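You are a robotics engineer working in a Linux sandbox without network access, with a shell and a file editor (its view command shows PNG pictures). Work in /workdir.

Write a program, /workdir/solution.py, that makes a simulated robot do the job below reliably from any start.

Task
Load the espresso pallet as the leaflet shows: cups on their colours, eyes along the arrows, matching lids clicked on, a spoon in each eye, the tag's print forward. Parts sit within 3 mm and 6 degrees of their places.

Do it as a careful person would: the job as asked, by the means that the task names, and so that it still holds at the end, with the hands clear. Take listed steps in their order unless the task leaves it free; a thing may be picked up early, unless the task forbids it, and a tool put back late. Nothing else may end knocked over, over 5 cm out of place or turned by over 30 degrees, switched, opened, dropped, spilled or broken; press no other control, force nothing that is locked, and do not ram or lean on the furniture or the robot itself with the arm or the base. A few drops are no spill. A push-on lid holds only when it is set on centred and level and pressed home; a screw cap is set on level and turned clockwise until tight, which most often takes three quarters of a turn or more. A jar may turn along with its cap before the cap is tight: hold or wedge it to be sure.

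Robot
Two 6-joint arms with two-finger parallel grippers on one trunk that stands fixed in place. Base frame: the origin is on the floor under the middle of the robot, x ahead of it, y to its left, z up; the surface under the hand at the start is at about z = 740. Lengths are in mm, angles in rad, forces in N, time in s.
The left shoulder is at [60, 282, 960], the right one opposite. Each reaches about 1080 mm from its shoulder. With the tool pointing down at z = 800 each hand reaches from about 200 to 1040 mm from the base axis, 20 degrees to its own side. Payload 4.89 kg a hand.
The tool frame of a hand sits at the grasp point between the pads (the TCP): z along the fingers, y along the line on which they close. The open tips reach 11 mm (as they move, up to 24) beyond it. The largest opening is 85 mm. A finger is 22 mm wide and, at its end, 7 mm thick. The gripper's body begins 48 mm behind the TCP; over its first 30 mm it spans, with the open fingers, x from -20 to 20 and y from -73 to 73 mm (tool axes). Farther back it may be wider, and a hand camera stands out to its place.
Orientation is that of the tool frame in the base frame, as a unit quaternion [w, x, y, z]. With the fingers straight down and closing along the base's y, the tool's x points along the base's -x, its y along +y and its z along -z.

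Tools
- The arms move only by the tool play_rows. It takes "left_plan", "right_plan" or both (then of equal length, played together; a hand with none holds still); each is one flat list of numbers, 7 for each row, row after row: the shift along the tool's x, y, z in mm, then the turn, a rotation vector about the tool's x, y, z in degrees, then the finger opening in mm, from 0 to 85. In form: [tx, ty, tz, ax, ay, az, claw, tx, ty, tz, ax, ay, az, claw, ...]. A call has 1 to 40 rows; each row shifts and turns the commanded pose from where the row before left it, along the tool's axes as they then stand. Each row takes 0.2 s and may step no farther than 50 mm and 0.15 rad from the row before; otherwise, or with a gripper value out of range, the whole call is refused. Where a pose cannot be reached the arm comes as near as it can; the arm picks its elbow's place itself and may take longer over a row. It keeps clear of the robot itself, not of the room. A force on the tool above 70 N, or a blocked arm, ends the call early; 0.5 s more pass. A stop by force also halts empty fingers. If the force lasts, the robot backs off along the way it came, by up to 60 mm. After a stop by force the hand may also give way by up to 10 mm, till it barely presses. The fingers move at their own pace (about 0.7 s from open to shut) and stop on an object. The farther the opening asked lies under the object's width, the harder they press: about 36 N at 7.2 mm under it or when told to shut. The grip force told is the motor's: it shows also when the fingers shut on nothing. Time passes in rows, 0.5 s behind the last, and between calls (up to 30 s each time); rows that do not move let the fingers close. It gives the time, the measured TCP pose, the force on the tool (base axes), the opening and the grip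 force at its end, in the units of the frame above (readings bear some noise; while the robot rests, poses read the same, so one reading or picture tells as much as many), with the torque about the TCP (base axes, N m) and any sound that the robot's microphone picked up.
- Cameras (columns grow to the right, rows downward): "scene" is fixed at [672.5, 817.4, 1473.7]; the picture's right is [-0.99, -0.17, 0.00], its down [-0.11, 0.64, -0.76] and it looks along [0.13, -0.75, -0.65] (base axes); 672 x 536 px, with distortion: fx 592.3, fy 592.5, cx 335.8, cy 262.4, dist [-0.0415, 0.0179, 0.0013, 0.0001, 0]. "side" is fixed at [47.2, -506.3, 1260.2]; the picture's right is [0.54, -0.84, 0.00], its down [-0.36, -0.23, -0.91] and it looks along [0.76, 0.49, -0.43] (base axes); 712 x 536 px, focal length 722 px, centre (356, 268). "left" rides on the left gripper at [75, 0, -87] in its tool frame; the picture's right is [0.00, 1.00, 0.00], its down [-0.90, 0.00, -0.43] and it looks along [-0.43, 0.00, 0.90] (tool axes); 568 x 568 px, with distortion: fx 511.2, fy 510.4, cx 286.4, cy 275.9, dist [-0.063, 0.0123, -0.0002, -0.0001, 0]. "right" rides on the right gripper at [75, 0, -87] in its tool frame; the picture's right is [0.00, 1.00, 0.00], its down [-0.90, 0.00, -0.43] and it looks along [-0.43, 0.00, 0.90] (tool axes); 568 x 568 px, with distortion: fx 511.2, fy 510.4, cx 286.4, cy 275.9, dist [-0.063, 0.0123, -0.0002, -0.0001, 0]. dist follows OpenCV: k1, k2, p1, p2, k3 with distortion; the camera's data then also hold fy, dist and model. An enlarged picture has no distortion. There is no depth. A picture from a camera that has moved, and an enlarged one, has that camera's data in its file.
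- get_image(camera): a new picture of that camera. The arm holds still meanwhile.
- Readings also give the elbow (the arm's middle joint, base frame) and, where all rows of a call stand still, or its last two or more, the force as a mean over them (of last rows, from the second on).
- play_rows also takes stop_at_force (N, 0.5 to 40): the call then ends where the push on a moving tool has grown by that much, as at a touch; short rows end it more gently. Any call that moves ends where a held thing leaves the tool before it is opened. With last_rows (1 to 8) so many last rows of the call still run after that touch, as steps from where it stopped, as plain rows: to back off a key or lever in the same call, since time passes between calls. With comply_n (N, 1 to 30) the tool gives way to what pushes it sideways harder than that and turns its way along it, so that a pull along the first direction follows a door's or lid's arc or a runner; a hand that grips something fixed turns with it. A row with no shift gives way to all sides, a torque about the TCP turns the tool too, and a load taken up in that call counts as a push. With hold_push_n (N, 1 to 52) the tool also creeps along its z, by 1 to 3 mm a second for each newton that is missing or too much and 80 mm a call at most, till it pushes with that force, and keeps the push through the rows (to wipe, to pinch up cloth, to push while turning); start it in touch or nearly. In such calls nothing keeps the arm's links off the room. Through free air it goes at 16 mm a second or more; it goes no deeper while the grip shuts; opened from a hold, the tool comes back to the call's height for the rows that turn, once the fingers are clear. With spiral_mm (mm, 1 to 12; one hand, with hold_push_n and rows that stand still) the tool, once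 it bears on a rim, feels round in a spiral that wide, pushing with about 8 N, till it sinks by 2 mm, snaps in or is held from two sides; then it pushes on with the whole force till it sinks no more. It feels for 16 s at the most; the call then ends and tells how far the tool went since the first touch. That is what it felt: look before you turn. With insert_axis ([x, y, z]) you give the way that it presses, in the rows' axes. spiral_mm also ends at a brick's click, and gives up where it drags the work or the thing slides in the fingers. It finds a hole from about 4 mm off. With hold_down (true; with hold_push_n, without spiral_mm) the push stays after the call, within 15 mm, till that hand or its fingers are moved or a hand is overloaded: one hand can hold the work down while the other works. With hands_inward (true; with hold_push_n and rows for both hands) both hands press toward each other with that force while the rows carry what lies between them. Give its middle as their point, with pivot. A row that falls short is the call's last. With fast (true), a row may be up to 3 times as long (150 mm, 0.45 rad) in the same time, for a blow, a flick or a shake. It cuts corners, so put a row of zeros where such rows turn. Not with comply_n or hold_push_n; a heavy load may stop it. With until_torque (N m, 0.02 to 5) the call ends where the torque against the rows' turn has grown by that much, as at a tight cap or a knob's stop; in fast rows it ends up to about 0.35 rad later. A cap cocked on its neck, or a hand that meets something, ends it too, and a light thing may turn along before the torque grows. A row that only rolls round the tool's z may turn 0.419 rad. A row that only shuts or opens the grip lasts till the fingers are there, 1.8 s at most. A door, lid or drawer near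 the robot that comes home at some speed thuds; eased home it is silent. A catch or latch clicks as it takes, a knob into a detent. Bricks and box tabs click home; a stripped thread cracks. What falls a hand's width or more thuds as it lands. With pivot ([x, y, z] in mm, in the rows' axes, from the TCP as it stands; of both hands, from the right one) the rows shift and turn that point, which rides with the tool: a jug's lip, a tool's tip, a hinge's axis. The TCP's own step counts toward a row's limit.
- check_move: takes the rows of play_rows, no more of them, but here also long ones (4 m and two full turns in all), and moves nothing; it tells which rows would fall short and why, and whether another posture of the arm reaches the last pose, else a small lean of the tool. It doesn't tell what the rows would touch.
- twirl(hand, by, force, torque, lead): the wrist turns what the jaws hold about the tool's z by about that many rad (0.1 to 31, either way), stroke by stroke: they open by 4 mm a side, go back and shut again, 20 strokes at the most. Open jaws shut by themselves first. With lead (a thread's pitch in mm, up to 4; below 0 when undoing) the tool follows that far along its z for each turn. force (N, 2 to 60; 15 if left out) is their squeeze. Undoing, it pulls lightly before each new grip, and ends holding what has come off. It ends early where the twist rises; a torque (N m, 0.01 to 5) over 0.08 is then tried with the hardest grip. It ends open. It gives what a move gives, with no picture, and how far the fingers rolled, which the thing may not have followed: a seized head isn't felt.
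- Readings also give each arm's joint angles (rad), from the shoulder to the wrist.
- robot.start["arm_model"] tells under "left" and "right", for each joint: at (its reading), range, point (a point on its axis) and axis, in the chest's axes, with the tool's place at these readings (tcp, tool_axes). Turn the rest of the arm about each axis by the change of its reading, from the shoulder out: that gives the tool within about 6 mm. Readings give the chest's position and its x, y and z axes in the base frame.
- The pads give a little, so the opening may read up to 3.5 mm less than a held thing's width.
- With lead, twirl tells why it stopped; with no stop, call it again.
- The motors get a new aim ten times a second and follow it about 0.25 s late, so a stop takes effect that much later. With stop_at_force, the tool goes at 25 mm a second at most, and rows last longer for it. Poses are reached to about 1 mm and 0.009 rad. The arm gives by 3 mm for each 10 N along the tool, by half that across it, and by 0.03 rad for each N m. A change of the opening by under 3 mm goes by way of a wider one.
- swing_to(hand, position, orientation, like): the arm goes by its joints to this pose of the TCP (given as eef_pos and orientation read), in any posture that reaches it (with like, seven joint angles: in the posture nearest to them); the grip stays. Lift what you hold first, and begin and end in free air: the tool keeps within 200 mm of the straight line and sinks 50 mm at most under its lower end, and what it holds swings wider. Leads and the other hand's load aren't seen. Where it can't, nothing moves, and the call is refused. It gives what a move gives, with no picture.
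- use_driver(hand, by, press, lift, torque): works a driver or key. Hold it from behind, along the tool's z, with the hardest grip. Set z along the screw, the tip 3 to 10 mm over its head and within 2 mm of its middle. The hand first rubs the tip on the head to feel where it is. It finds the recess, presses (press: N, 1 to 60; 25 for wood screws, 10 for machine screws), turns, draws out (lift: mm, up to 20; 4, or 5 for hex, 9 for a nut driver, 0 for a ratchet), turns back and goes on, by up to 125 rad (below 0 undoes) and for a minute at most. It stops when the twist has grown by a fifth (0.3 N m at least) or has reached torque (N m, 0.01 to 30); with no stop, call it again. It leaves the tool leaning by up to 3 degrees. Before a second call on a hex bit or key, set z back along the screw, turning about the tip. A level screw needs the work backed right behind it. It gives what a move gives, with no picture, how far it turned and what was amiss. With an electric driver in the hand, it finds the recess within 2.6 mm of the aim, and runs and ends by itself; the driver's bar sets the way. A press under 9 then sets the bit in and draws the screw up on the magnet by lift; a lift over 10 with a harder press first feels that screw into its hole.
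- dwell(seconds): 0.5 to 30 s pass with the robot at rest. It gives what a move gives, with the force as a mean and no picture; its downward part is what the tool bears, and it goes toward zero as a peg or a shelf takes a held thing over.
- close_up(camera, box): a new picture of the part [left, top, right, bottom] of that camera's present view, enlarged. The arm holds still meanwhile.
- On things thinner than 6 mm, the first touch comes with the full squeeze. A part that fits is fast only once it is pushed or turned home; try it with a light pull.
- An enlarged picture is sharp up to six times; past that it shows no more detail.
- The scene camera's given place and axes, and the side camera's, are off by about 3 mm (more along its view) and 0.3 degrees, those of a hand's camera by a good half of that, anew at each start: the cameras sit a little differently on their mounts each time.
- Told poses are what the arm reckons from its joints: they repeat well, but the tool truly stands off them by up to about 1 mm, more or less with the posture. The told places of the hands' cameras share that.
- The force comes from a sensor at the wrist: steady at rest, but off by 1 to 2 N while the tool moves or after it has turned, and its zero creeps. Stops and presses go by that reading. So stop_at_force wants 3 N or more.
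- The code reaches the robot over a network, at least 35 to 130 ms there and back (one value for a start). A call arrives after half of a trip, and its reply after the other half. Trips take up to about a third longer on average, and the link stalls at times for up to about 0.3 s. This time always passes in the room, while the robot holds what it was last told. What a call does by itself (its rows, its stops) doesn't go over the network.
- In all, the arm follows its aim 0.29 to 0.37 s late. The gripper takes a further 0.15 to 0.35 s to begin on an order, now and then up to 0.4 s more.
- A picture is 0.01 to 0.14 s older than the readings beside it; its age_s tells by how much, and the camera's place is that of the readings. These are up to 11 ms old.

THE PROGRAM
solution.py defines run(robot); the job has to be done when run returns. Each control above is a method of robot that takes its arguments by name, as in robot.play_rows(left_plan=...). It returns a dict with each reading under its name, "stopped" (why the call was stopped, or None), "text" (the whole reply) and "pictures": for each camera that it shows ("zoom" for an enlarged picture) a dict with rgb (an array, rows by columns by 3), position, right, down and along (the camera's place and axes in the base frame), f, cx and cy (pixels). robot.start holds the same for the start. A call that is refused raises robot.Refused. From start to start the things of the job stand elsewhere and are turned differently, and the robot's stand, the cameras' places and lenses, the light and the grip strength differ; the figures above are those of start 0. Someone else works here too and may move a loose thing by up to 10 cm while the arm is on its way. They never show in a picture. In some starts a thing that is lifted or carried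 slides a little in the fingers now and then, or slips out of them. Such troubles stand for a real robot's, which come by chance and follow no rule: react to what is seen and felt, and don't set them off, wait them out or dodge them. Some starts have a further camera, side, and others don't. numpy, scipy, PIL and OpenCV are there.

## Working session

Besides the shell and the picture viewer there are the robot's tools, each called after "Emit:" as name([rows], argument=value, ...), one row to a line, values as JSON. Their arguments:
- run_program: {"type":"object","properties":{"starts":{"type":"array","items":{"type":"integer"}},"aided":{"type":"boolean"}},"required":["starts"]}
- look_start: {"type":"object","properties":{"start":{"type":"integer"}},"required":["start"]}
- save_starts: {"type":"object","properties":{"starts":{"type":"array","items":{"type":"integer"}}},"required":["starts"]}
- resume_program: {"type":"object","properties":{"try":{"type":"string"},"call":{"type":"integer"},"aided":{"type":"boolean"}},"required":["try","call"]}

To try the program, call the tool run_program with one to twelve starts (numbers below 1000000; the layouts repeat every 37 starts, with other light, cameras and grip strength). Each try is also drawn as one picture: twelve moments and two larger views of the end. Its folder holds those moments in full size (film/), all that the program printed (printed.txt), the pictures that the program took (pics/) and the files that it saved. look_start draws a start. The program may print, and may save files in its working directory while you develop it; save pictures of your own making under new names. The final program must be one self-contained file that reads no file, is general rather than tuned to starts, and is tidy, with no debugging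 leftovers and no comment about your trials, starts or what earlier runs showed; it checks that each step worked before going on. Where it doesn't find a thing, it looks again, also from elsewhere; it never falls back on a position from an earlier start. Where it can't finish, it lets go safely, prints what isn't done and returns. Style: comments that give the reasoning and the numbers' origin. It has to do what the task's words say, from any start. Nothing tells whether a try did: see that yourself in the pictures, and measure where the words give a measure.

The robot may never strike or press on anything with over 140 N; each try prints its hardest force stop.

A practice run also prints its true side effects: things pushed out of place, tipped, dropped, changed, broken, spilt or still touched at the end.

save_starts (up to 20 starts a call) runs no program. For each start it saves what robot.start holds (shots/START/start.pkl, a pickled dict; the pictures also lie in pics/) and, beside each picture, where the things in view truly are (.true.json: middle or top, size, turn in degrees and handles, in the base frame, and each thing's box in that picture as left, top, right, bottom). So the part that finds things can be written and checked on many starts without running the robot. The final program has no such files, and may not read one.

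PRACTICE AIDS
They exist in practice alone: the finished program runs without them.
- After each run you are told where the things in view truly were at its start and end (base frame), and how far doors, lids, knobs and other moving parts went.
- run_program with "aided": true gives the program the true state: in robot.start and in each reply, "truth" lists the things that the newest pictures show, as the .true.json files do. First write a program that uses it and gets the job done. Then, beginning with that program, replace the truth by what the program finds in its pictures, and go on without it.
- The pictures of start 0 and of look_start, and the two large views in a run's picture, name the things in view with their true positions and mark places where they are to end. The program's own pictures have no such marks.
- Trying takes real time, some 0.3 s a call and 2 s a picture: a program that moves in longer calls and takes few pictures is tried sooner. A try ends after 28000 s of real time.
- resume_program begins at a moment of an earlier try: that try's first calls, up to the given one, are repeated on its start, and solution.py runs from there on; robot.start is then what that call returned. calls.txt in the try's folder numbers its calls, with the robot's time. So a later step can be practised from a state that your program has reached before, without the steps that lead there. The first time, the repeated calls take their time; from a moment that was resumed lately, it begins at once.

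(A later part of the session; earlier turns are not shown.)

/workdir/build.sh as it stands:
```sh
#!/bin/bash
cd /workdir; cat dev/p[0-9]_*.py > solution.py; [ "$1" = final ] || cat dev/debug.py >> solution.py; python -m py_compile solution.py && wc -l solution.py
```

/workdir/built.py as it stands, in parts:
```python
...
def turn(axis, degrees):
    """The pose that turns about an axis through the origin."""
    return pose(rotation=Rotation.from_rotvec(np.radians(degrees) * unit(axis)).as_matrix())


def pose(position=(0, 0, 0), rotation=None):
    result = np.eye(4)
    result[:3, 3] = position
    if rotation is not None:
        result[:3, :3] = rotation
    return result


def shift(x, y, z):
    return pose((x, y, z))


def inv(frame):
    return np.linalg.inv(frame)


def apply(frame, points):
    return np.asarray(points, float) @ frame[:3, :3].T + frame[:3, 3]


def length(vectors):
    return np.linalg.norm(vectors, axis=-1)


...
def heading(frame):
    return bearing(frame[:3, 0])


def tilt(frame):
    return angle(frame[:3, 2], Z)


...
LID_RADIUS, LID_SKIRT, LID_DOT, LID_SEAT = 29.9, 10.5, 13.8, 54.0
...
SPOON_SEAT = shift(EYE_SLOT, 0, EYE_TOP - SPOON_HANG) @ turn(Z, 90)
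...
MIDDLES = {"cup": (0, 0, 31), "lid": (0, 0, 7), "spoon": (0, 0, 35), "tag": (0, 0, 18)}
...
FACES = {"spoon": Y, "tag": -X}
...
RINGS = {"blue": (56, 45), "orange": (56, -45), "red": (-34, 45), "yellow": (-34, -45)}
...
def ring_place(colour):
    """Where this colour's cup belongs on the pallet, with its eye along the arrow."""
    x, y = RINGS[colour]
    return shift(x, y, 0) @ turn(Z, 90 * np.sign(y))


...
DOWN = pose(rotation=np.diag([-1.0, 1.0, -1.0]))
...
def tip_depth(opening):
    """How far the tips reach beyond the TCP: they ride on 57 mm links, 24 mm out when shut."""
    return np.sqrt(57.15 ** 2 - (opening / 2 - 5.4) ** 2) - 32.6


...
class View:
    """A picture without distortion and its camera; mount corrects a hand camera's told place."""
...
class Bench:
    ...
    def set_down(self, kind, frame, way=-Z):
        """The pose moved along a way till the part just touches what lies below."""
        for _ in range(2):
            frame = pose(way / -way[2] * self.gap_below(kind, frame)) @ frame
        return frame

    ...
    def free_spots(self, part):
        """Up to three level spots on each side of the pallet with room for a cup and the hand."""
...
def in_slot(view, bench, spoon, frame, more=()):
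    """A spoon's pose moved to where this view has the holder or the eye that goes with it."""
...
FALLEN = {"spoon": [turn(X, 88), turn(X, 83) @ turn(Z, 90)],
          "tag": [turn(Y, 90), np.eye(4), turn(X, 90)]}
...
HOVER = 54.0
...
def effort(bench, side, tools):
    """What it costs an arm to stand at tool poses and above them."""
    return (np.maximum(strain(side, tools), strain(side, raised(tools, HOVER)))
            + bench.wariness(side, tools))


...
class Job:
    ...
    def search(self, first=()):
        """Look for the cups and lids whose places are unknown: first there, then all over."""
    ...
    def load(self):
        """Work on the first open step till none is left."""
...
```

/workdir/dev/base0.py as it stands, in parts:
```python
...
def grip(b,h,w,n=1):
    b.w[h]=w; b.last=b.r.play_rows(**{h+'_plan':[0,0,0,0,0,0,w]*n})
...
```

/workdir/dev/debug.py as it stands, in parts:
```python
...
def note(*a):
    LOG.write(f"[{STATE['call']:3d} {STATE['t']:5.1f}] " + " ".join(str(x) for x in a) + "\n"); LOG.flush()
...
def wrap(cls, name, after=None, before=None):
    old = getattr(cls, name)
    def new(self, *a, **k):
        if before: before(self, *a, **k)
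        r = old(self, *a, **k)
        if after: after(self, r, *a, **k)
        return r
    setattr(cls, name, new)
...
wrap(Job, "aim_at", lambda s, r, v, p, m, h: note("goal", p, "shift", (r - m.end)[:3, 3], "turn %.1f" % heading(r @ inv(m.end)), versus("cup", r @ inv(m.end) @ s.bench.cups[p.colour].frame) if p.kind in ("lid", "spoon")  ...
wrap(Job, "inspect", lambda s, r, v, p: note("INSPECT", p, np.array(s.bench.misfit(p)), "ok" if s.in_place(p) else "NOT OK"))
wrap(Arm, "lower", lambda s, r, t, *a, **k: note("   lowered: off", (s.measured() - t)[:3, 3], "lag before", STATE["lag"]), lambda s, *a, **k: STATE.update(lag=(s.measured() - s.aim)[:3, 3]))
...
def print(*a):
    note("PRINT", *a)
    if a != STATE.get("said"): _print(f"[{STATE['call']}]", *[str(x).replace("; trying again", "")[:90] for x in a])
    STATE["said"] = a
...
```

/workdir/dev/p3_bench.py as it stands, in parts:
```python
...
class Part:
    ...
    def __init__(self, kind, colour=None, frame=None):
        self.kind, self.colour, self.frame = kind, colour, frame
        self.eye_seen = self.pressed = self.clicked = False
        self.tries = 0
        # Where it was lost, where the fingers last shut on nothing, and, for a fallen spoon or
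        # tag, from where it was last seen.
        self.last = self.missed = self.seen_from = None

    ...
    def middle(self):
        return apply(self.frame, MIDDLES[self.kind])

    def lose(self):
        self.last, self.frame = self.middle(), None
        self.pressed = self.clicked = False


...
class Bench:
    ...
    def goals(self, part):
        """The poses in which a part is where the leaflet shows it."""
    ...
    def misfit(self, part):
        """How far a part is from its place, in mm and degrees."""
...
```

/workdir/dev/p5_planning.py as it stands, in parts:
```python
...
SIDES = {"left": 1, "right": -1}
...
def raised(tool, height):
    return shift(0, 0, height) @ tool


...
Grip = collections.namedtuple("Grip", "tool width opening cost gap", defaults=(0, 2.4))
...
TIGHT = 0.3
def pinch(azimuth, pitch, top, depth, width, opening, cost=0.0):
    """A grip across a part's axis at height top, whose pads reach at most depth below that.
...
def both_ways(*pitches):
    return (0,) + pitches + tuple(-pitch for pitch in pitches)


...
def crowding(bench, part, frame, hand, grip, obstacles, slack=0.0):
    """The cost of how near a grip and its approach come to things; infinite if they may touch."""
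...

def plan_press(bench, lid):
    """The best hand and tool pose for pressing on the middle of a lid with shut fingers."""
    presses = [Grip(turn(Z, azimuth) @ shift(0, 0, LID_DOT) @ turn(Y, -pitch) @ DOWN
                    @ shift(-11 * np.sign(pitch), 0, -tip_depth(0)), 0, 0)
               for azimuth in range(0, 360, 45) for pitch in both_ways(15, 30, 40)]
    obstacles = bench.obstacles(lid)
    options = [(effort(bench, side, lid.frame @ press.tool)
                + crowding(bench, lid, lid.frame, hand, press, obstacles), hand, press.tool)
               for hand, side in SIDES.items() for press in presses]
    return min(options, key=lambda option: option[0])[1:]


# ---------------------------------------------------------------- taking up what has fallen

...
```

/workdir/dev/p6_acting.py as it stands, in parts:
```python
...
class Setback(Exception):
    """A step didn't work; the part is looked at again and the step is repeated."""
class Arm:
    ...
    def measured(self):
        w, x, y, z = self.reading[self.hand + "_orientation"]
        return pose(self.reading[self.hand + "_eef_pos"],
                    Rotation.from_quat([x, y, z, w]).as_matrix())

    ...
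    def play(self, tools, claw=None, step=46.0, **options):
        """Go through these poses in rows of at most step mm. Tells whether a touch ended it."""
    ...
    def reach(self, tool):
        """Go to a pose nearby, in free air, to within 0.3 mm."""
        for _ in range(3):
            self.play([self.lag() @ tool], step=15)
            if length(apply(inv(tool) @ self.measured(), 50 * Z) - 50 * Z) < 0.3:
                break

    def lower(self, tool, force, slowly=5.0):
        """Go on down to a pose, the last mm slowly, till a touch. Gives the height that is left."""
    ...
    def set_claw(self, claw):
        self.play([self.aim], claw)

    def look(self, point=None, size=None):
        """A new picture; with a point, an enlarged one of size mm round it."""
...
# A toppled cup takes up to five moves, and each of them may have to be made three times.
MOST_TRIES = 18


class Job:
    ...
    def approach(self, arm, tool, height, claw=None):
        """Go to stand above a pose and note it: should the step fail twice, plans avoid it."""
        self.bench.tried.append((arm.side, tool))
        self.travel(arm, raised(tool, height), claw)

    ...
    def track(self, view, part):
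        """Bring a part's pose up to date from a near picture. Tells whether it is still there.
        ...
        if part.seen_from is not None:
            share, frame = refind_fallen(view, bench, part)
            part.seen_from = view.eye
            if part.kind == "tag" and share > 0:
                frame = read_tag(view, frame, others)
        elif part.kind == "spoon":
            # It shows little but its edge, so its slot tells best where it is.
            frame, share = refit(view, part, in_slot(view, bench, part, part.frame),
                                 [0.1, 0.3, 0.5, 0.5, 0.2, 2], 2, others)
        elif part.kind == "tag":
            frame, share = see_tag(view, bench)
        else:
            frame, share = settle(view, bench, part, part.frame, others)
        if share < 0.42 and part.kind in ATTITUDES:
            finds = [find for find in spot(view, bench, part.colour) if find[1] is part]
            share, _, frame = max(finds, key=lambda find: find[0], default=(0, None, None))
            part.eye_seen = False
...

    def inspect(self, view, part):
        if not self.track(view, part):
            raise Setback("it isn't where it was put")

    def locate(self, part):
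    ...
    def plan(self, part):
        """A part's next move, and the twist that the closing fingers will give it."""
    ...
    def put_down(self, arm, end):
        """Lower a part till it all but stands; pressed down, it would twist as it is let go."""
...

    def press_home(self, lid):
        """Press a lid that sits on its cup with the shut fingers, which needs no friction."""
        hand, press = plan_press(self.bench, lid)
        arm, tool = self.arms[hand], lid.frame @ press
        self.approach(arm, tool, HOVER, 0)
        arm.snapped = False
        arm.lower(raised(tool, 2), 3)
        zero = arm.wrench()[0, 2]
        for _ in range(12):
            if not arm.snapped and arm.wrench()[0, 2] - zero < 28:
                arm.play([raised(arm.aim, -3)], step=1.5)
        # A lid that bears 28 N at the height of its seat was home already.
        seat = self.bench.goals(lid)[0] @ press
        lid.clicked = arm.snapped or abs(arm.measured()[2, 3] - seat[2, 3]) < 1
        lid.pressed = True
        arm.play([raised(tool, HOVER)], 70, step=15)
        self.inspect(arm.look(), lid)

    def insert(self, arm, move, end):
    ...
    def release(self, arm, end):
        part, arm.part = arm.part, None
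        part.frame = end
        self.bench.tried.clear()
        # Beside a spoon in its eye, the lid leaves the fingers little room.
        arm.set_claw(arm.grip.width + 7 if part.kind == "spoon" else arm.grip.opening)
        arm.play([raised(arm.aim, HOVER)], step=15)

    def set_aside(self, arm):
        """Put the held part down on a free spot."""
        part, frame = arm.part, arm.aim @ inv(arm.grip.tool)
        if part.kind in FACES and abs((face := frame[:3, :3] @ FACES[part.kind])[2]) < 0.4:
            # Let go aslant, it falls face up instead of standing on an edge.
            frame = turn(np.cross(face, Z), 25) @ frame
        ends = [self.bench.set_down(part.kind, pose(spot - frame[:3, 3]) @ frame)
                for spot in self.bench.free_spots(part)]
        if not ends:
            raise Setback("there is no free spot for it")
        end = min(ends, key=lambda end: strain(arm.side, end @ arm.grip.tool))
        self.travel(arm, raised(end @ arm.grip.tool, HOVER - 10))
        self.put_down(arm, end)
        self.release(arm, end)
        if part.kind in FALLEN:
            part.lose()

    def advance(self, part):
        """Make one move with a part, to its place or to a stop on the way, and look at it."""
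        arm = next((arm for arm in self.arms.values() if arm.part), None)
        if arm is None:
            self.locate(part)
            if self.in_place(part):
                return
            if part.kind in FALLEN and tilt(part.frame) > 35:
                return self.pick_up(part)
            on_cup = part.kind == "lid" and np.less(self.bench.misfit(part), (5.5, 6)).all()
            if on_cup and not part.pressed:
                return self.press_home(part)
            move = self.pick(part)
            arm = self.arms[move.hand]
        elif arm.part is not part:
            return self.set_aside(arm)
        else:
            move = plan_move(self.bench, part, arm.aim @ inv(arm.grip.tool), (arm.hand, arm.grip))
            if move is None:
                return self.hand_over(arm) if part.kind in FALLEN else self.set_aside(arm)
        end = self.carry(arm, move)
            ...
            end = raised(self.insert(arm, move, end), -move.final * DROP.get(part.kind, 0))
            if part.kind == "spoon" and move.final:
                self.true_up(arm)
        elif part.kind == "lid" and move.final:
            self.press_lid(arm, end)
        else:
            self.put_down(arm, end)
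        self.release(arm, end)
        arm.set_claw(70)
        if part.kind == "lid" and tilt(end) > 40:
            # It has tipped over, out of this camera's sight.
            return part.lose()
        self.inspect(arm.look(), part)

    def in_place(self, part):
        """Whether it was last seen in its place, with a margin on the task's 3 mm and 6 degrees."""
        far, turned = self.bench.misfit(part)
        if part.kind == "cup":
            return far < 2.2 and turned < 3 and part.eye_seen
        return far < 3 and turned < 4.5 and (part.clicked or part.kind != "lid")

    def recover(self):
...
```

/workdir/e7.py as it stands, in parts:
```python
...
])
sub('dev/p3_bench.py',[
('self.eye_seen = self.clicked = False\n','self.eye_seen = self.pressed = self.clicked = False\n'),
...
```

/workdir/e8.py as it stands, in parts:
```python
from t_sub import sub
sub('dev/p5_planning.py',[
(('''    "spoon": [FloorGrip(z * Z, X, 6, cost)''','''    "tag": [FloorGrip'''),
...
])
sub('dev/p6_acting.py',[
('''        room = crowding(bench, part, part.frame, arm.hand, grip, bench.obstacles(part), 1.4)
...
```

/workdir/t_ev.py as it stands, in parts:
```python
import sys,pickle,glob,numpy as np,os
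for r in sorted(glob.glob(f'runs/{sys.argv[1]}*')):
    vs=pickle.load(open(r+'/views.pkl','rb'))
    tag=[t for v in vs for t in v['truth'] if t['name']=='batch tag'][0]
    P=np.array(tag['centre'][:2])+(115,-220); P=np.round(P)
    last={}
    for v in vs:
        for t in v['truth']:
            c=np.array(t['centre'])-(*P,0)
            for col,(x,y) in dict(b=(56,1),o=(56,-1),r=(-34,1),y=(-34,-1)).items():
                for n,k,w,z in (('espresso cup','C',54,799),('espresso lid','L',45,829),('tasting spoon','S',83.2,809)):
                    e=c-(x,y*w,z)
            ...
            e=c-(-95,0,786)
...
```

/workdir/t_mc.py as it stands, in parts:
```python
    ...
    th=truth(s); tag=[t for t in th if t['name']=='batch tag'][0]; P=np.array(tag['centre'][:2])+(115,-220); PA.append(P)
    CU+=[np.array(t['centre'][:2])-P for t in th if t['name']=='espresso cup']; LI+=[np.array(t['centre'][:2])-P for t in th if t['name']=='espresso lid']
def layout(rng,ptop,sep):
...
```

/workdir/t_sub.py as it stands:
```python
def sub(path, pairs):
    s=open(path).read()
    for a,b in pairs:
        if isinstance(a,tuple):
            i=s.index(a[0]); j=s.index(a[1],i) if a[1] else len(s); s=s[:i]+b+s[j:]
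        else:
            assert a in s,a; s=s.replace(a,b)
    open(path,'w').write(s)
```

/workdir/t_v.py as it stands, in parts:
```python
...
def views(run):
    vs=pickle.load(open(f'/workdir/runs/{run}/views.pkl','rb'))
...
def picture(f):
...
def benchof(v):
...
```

```bash
cd /workdir && export OMP_NUM_THREADS=1 OPENBLAS_NUM_THREADS=1 && python - <<'E'
from t_sub import sub
sub('dev/p6_acting.py',[
(('''        part, frame = arm.part, arm.aim @ inv(arm.grip.tool)
        if part.kind in FACES''','        self.put_down(arm, end)\n        self.release(arm, end)\n        if part.kind in FALLEN'),
'''        bench, part = self.bench, arm.part
        attitude = pose(rotation=(arm.aim @ inv(arm.grip.tool))[:3, :3])
        if part.kind in FACES and abs((face := apply(attitude, FACES[part.kind]))[2]) < 0.4:
            # Let go aslant, it falls face up instead of standing on an edge.
            attitude = turn(np.cross(face, Z), 25) @ attitude
        centred = attitude @ inv(pose(MIDDLES[part.kind]))
        ends = [bench.set_down(part.kind, pose(spot) @ turn(Z, yaw) @ centred)
                for spot in bench.free_spots(part) for yaw in range(0, 360, 45)]
        costs = [effort(bench, arm.side, end @ arm.grip.tool) for end in ends]
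        if np.isinf(min(costs, default=np.inf)):
            raise Setback("there is no free spot for it")
        end = ends[np.argmin(costs)]
        self.approach(arm, end @ arm.grip.tool, HOVER - 10)
''')])
E
cat t_syaw.py; for p in 029 030 031 032 033; do python t_ev.py $p; done 2>/dev/null > v/ev.txt; wc -l v/ev.txt; python - <<'E'
import re,numpy as np,collections
t=open('/workdir/v/ev.txt').read()
for k in 'CLST':
    r=re.findall(r' '+k+r'[bory]?([\d.]+)(?:/(-?\d+))?',t)
    d=np.array([float(a) for a,b in r]); y=np.array([(float(b or 0)+90)%180-90 for a,b in r])
    print(k,len(d),'dist',np.percentile(d,[50,90,99,100]),'yaw',sorted(collections.Counter(np.abs(y).astype(int).tolist()).items()))
E
```

```text
from t_v import *
import re
rows=[]
for r in sorted(glob.glob('runs/010_*/views.pkl')+glob.glob('runs/02*/views.pkl')):
    run=r.split('/')[1]; V=views(run); L=open(f'runs/{run}/log.txt').read().split('\n')
    for i,l in enumerate(L):
        if 'INSPECT' in l and 'spoon' in l and 'NOT' not in l:
            c=int(l[1:].split()[0]); view,v=getview(V,c); b=benchof(v); col=l.split('INSPECT ')[1].split()[0]
            sp=[s for s in b.spoons if s.colour==col][0]
            t=min([t for t in v['truth'] if t['name']=='tasting spoon'],key=lambda t:length(np.array(t['centre'])-sp.middle()))
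            true=(t['yaw']-90*np.sign(RINGS[col][1])+90)%180-90
            others=b.obstacles(sp); f0=in_slot(view,b,sp,sp.frame); res=[]
            for y in (0,-6,6):
                f,s=refit(view,sp,f0@turn(Z,y),[0.2,0.3,0.5,0.5,0.2,4],1.5,others)
                res.append((s,(heading(f)+90)%180-90))
            rows.append((true,max(res)[1],max(res)[0],res[0][1],run,c,t['tilt']))
a=np.array([r[:4] for r in rows]); print(len(a),'true sd',a[:,0].std(),np.bincount(np.abs(a[:,0]).round().astype(int)),'err sd',(a[:,1]-a[:,0]).std(),(a[:,3]-a[:,0]).std(), 'tilts',np.bincount([int(r[6]) for r in rows]))
for r in rows:
    if abs(r[0])>=3.5 or abs(r[1])>=4.5: print('%.0f %.1f (%.2f) %.1f'%r[:4],*r[4:])
26 v/ev.txt
C 104 dist [1.    2.    2.194 2.2  ] yaw [(0, 57), (1, 44), (2, 2), (9, 1)]
L 103 dist [1.  1.4 1.4 1.4] yaw [(0, 103)]
S 96 dist [1.2  2.05 2.4  2.4 ] yaw [(0, 31), (1, 40), (2, 15), (3, 5), (4, 2), (5, 3)]
T 23 dist [1.  1.  1.4 1.4] yaw [(0, 23)]
```

```bash
cd /workdir && export OMP_NUM_THREADS=1 OPENBLAS_NUM_THREADS=1 && sed -i "s#glob.glob('runs/010_\*/views.pkl')+glob.glob('runs/02\*/views.pkl')#glob.glob('runs/010_*/views.pkl')+glob.glob('runs/02*/views.pkl')+glob.glob('runs/03[0-7]*/views.pkl')#" t_syaw.py && time python t_syaw.py
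```

```text
292 true sd 1.4555519724076529 [ 89 118  54  21   3   6   1] err sd 1.8720828404815288 1.346837646835584 tilts [292]
-1 4.7 (0.84) 0.1 010_start54 186 0
0 -4.8 (0.97) 0.5 020_start89 213 0
2 5.8 (0.81) 5.8 020_start92 197 0
-4 -3.3 (0.98) -3.3 021_start103 173 0
5 5.5 (0.94) 5.0 021_start87 214 0
1 6.2 (0.83) 5.2 023_start110 208 0
-5 -4.1 (0.92) -4.5 023_start110 232 0
0 7.6 (0.80) 6.5 024_start114 263 0
-1 -5.2 (0.79) -0.0 024_start117 299 0
-4 -0.4 (0.95) -4.7 024_start122 1535 0
-5 0.6 (0.96) -5.3 024_start126 518 0
1 5.6 (0.86) 5.6 024_start127 200 0
6 5.7 (0.90) 5.2 024_start128 292 0
-4 -2.8 (0.97) -3.7 030_start131 242 0
-5 0.7 (0.93) -4.3 030_start134 256 0
-1 6.6 (0.85) 0.4 030_start141 265 0
-5 -5.1 (0.86) -5.1 030_start162 269 0
-1 4.9 (0.68) 4.9 033_start136 258 0
-5 -5.6 (0.92) -5.6 033_start138 409 0
0 -6.9 (0.69) -5.4 033_start142 220 0
real	1m11.248s
user	1m10.152s
sys	0m0.497s
```

```bash
cd /workdir && export OMP_NUM_THREADS=1 OPENBLAS_NUM_THREADS=1 && cat > t_syaw2.py <<'E'
from t_v import *
import re
rows=[]
for r in sorted(glob.glob('runs/02*/views.pkl')+glob.glob('runs/03[0-7]*/views.pkl')):
    run=r.split('/')[1]; V=views(run); L=open(f'runs/{run}/log.txt').read().split('\n'); ks=sorted(V)
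    for i,l in enumerate(L):
        if 'INSPECT' in l and 'spoon' in l and 'NOT' not in l:
            c=int(l[1:].split()[0]); v=V[c]; b=benchof(v); col=l.split('INSPECT ')[1].split()[0]
            if not v['truth']: continue
            p=V[ks[ks.index(c)-1]]
            if not p['held']: continue
            goal=apply(b.pallet@ring_place(col)@SPOON_SEAT,(0,0,35))
            near=lambda v,n:min([t for t in v['truth'] if t['name']==n],key=lambda t:length(np.array(t['centre'])-goal))
            w=lambda t:(t['yaw']+180)%180-90
            a,z,cup=near(p,'tasting spoon'),near(v,'tasting spoon'),near(v,'espresso cup')
            if length(np.array(z['centre'])-goal)>5: continue
            s=np.sign(RINGS[col][1]); pic=json.load(open(p['file'][:-4]+'.json'))
            tool=View(picture(p['file'])).tool
            F=[x for x in L[max(i-14,0):i] if ' play ' in x][-4]
            f=[float(x) for x in re.search(r'F \[(.*?)\]',F).group(1).split()]
            rows.append((w(z),w(a),w(cup),180-tilt(tool),a['centre'][0]-cup['centre'][0],s*(a['centre'][1]-cup['centre'][1]),a['centre'][2],z['centre'][0]-cup['centre'][0],s*(z['centre'][1]-cup['centre'][1]),s,run,c,col,p['hand']))
a=np.array([r[:10] for r in rows]); pickle.dump(rows,open('v/sy.pkl','wb'))
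print(len(a),'mean',a.mean(0),'sd',a.std(0)); print(np.corrcoef(np.column_stack([np.abs(a[:,0]),a]).T)[:2])
print('after before cup lean | held dx dy z | end dx dy')
for r in rows:
    if abs(r[0])>=3.5: print('%.0f %.0f %.0f %.0f | %.0f %.0f %.0f | %.0f %.0f | %.0f'%r[:10],*r[10:])
E
python t_syaw2.py
```

```text
270 mean [ -0.71   0.33   0.07   5.91  -0.11  29.4  831.56  -0.07  29.39   0.01] sd [ 1.47  0.82  1.    6.47  0.9   0.64 12.34  0.79  0.58  1.  ]
[[ 1.   -0.52 -0.18 -0.09  0.05  0.04  0.   -0.02  0.03  0.11  0.04]
 [-0.52  1.    0.33  0.35 -0.08  0.02  0.01  0.08  0.   -0.05 -0.05]]
after before cup lean | held dx dy z | end dx dy
-4 -1 0 25 | 0 29 826 | 0 29 | 1 021_start103 173 blue right
5 -1 2 5 | -1 28 827 | -1 29 | 1 021_start87 214 red left
-5 1 0 5 | 0 29 825 | 0 30 | -1 023_start110 232 orange right
-4 -2 -2 5 | -2 30 826 | -2 30 | -1 024_start122 1535 orange right
-5 0 -1 0 | 1 29 826 | 1 29 | 1 024_start126 518 red right
6 1 2 5 | 1 30 826 | 1 30 | -1 024_start128 292 yellow right
-4 -1 -1 15 | 0 30 827 | 0 30 | 1 030_start131 242 red right
-5 1 0 5 | 0 29 825 | 0 30 | -1 030_start134 256 yellow right
-5 0 -1 11 | -1 29 827 | -1 30 | -1 030_start162 269 orange left
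-5 1 -1 10 | -1 29 826 | -1 30 | -1 033_start138 409 orange left
```

```bash
cd /workdir && export OMP_NUM_THREADS=1 OPENBLAS_NUM_THREADS=1 && cp -r dev dev_bak4 && python - <<'E'
from t_sub import sub
sub('dev/p5_planning.py',[
(('def plan_press(bench, lid):','# ---------------------------------------------------------------- taking up'),'''# To finish a part that is in its place: shut fingers on a lid's middle, and a pinch on the top of a
# spoon, which stands only 8 mm over the lid.
TOUCHES = {"lid": [Grip(turn(Z, azimuth) @ shift(0, 0, LID_DOT) @ turn(Y, -pitch) @ DOWN
                        @ shift(-11 * np.sign(pitch), 0, -tip_depth(0)), 0, 0)
                   for azimuth in range(0, 360, 45) for pitch in both_ways(15, 30, 40)],
           "spoon": [pinch(azimuth, pitch, 70, 6.5, 4.8, 13)._replace(gap=TIGHT)
                     for azimuth in (0, 180) for pitch in both_ways(10, 20, 30, 40)]}


def plan_touch(bench, part):
    """The best hand and grip for finishing a part, or None."""
    obstacles = bench.obstacles(part)
    options = [(effort(bench, side, part.frame @ grip.tool)
                + crowding(bench, part, part.frame, hand, grip, obstacles), hand, grip)
               for hand, side in SIDES.items() for grip in TOUCHES[part.kind]]
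    cost, hand, grip = min(options, key=lambda option: option[0])
    return (hand, grip) if np.isfinite(cost) else None


''')])
sub('dev/p6_acting.py',[
('''    def press_home(self, lid):
        """Press a lid that sits on its cup with the shut fingers, which needs no friction."""
        hand, press = plan_press(self.bench, lid)
        arm, tool = self.arms[hand], lid.frame @ press
        self.approach(arm, tool, HOVER, 0)
        arm.snapped = False
''','''    def touch_up(self, part):
        """Finish a lid that is on its cup or a spoon that is in its eye, once."""
        part.touched = True
        if (plan := plan_touch(self.bench, part)) is None:
            raise Setback("the fingers have no room at it")
        arm, grip = self.arms[plan[0]], plan[1]
        self.approach(arm, part.frame @ grip.tool, HOVER, grip.opening)
        finish = self.press_home if part.kind == "lid" else self.square
        finish(arm, part, grip)
        arm.play([raised(arm.aim, HOVER)], step=15)
        self.check(arm, part)

    def press_home(self, arm, lid, grip):
        """Press a lid with the shut fingers, which needs no friction."""
        tool, arm.snapped = lid.frame @ grip.tool, False
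'''),
('''        seat = self.bench.goals(lid)[0] @ press
        lid.clicked = arm.snapped or abs(arm.measured()[2, 3] - seat[2, 3]) < 1
        lid.pressed = True
        arm.play([raised(tool, HOVER)], 70, step=15)
        self.inspect(arm.look(), lid)
''','''        seat = self.bench.goals(lid)[0] @ grip.tool
        lid.clicked = arm.snapped or abs(arm.measured()[2, 3] - seat[2, 3]) < 1

    def square(self, arm, spoon, grip):
        """A spoon may twist as it slides into its eye. The flat pads turn it back."""
        seat, = self.bench.goals(spoon)
        flip = 180 * round(heading(inv(seat) @ spoon.frame) / 180)
        spoon.frame = in_slot(arm.look(), self.bench, spoon, seat) @ turn(Z, flip)
        tool = spoon.frame @ grip.tool
        arm.reach(raised(tool, 12))
        if arm.lower(tool, 3, slowly=9) < 1:
            arm.set_claw(0)
            arm.set_claw(grip.opening)
'''),
('''    def inspect(self, view, part):
        if not self.track(view, part):
            raise Setback("it isn't where it was put")
''','''    def check(self, arm, part):
        """Look at a part from the hand that has just left it. A spoon's twist takes a close-up."""
        arm.set_claw(70)
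        view = arm.look(part.middle() + 15 * Z, 120) if part.kind == "spoon" else arm.look()
        if not self.track(view, part):
            raise Setback("it isn't where it was put")
'''),
('''            on_cup = part.kind == "lid" and np.less(self.bench.misfit(part), (5.5, 6)).all()
            if on_cup and not part.pressed:
                return self.press_home(part)
''','''            seated = np.less(self.bench.misfit(part), (5.5, 6) if part.kind == "lid" else (3, 4.5))
            if part.kind in TOUCHES and seated.all() and not part.touched:
                return self.touch_up(part)
'''),
('''        arm.set_claw(70)
        if part.kind == "lid" and tilt(end) > 40:
            # It has tipped over, out of this camera's sight.
            return part.lose()
        self.inspect(arm.look(), part)
''','''        if part.kind == "lid" and tilt(end) > 40:
            # It has tipped over, out of this camera's sight.
            return part.lose()
        self.check(arm, part)
'''),
('''        return far < 3 and turned < 4.5 and (part.clicked or part.kind != "lid")
''','''        if far > 3 or turned > 4.5:
            return False
        if part.kind == "spoon":
            twist = heading(inv(self.bench.goals(part)[0]) @ part.frame)
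            return abs((twist + 90) % 180 - 90) < MOST_TWIST or part.touched
        return part.clicked or part.kind == "tag"
'''),
('MOST_TRIES = 18\n','MOST_TRIES = 18\nMOST_TWIST = 0\n'),
('[0.1, 0.3, 0.5, 0.5, 0.2, 2], 2, others)','[0.1, 0.3, 0.5, 0.5, 0.2, 4], 2, others)'),
])
sub('dev/p3_bench.py',[('self.eye_seen = self.pressed = self.clicked','self.eye_seen = self.touched = self.clicked'),('self.pressed = self.clicked = False','self.touched = self.clicked = False')])
sub('dev/debug.py',[('wrap(Job, "inspect", lambda s, r, v, p:','wrap(Job, "square", lambda s, r, *a: note("SQUARED"))\nwrap(Job, "check", lambda s, r, v, p:')])
E
grep -n 'pressed\|inspect\|plan_press' dev/*.py | grep -v '^dev/base0'; cat > t_tc.py <<'E'
from t_125 import *
for run in ('038_start205','038_start200','038_start203','038_start209','038_start211'):
    b=benchof(list(views(run).values())[-1])
    for p in b.spoons+list(b.lids.values()):
        r=plan_touch(b,p); print(p.kind[0],r and (r[0][0],round(180-tilt(p.frame@r[1].tool))),end=' ')
    print()
E
python t_tc.py; ./build.sh
```

```text
dev/p6_acting.py:487:        """Lower a part till it all but stands; pressed down, it would twist as it is let go."""
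s ('l', 30) s ('r', 10) s ('r', 20) s ('r', 10) l ('r', 30) l ('r', 30) l ('r', 15) l ('r', 0) 
s ('l', 10) s ('l', 10) s ('r', 10) s ('r', 10) l ('l', 15) l ('r', 15) l ('l', 0) l ('r', 0) 
s ('l', 10) s ('l', 10) s ('l', 10) s ('l', 10) l ('l', 0) l ('l', 15) l ('l', 0) l ('l', 0) 
s ('l', 10) s ('l', 10) s ('r', 20) s ('r', 10) l ('l', 15) l ('l', 30) l ('l', 0) l ('l', 0) 
s ('l', 20) s ('l', 10) s ('r', 10) s ('r', 10) l ('l', 30) l ('r', 15) l ('l', 0) l ('r', 0) 
2632 solution.py
```

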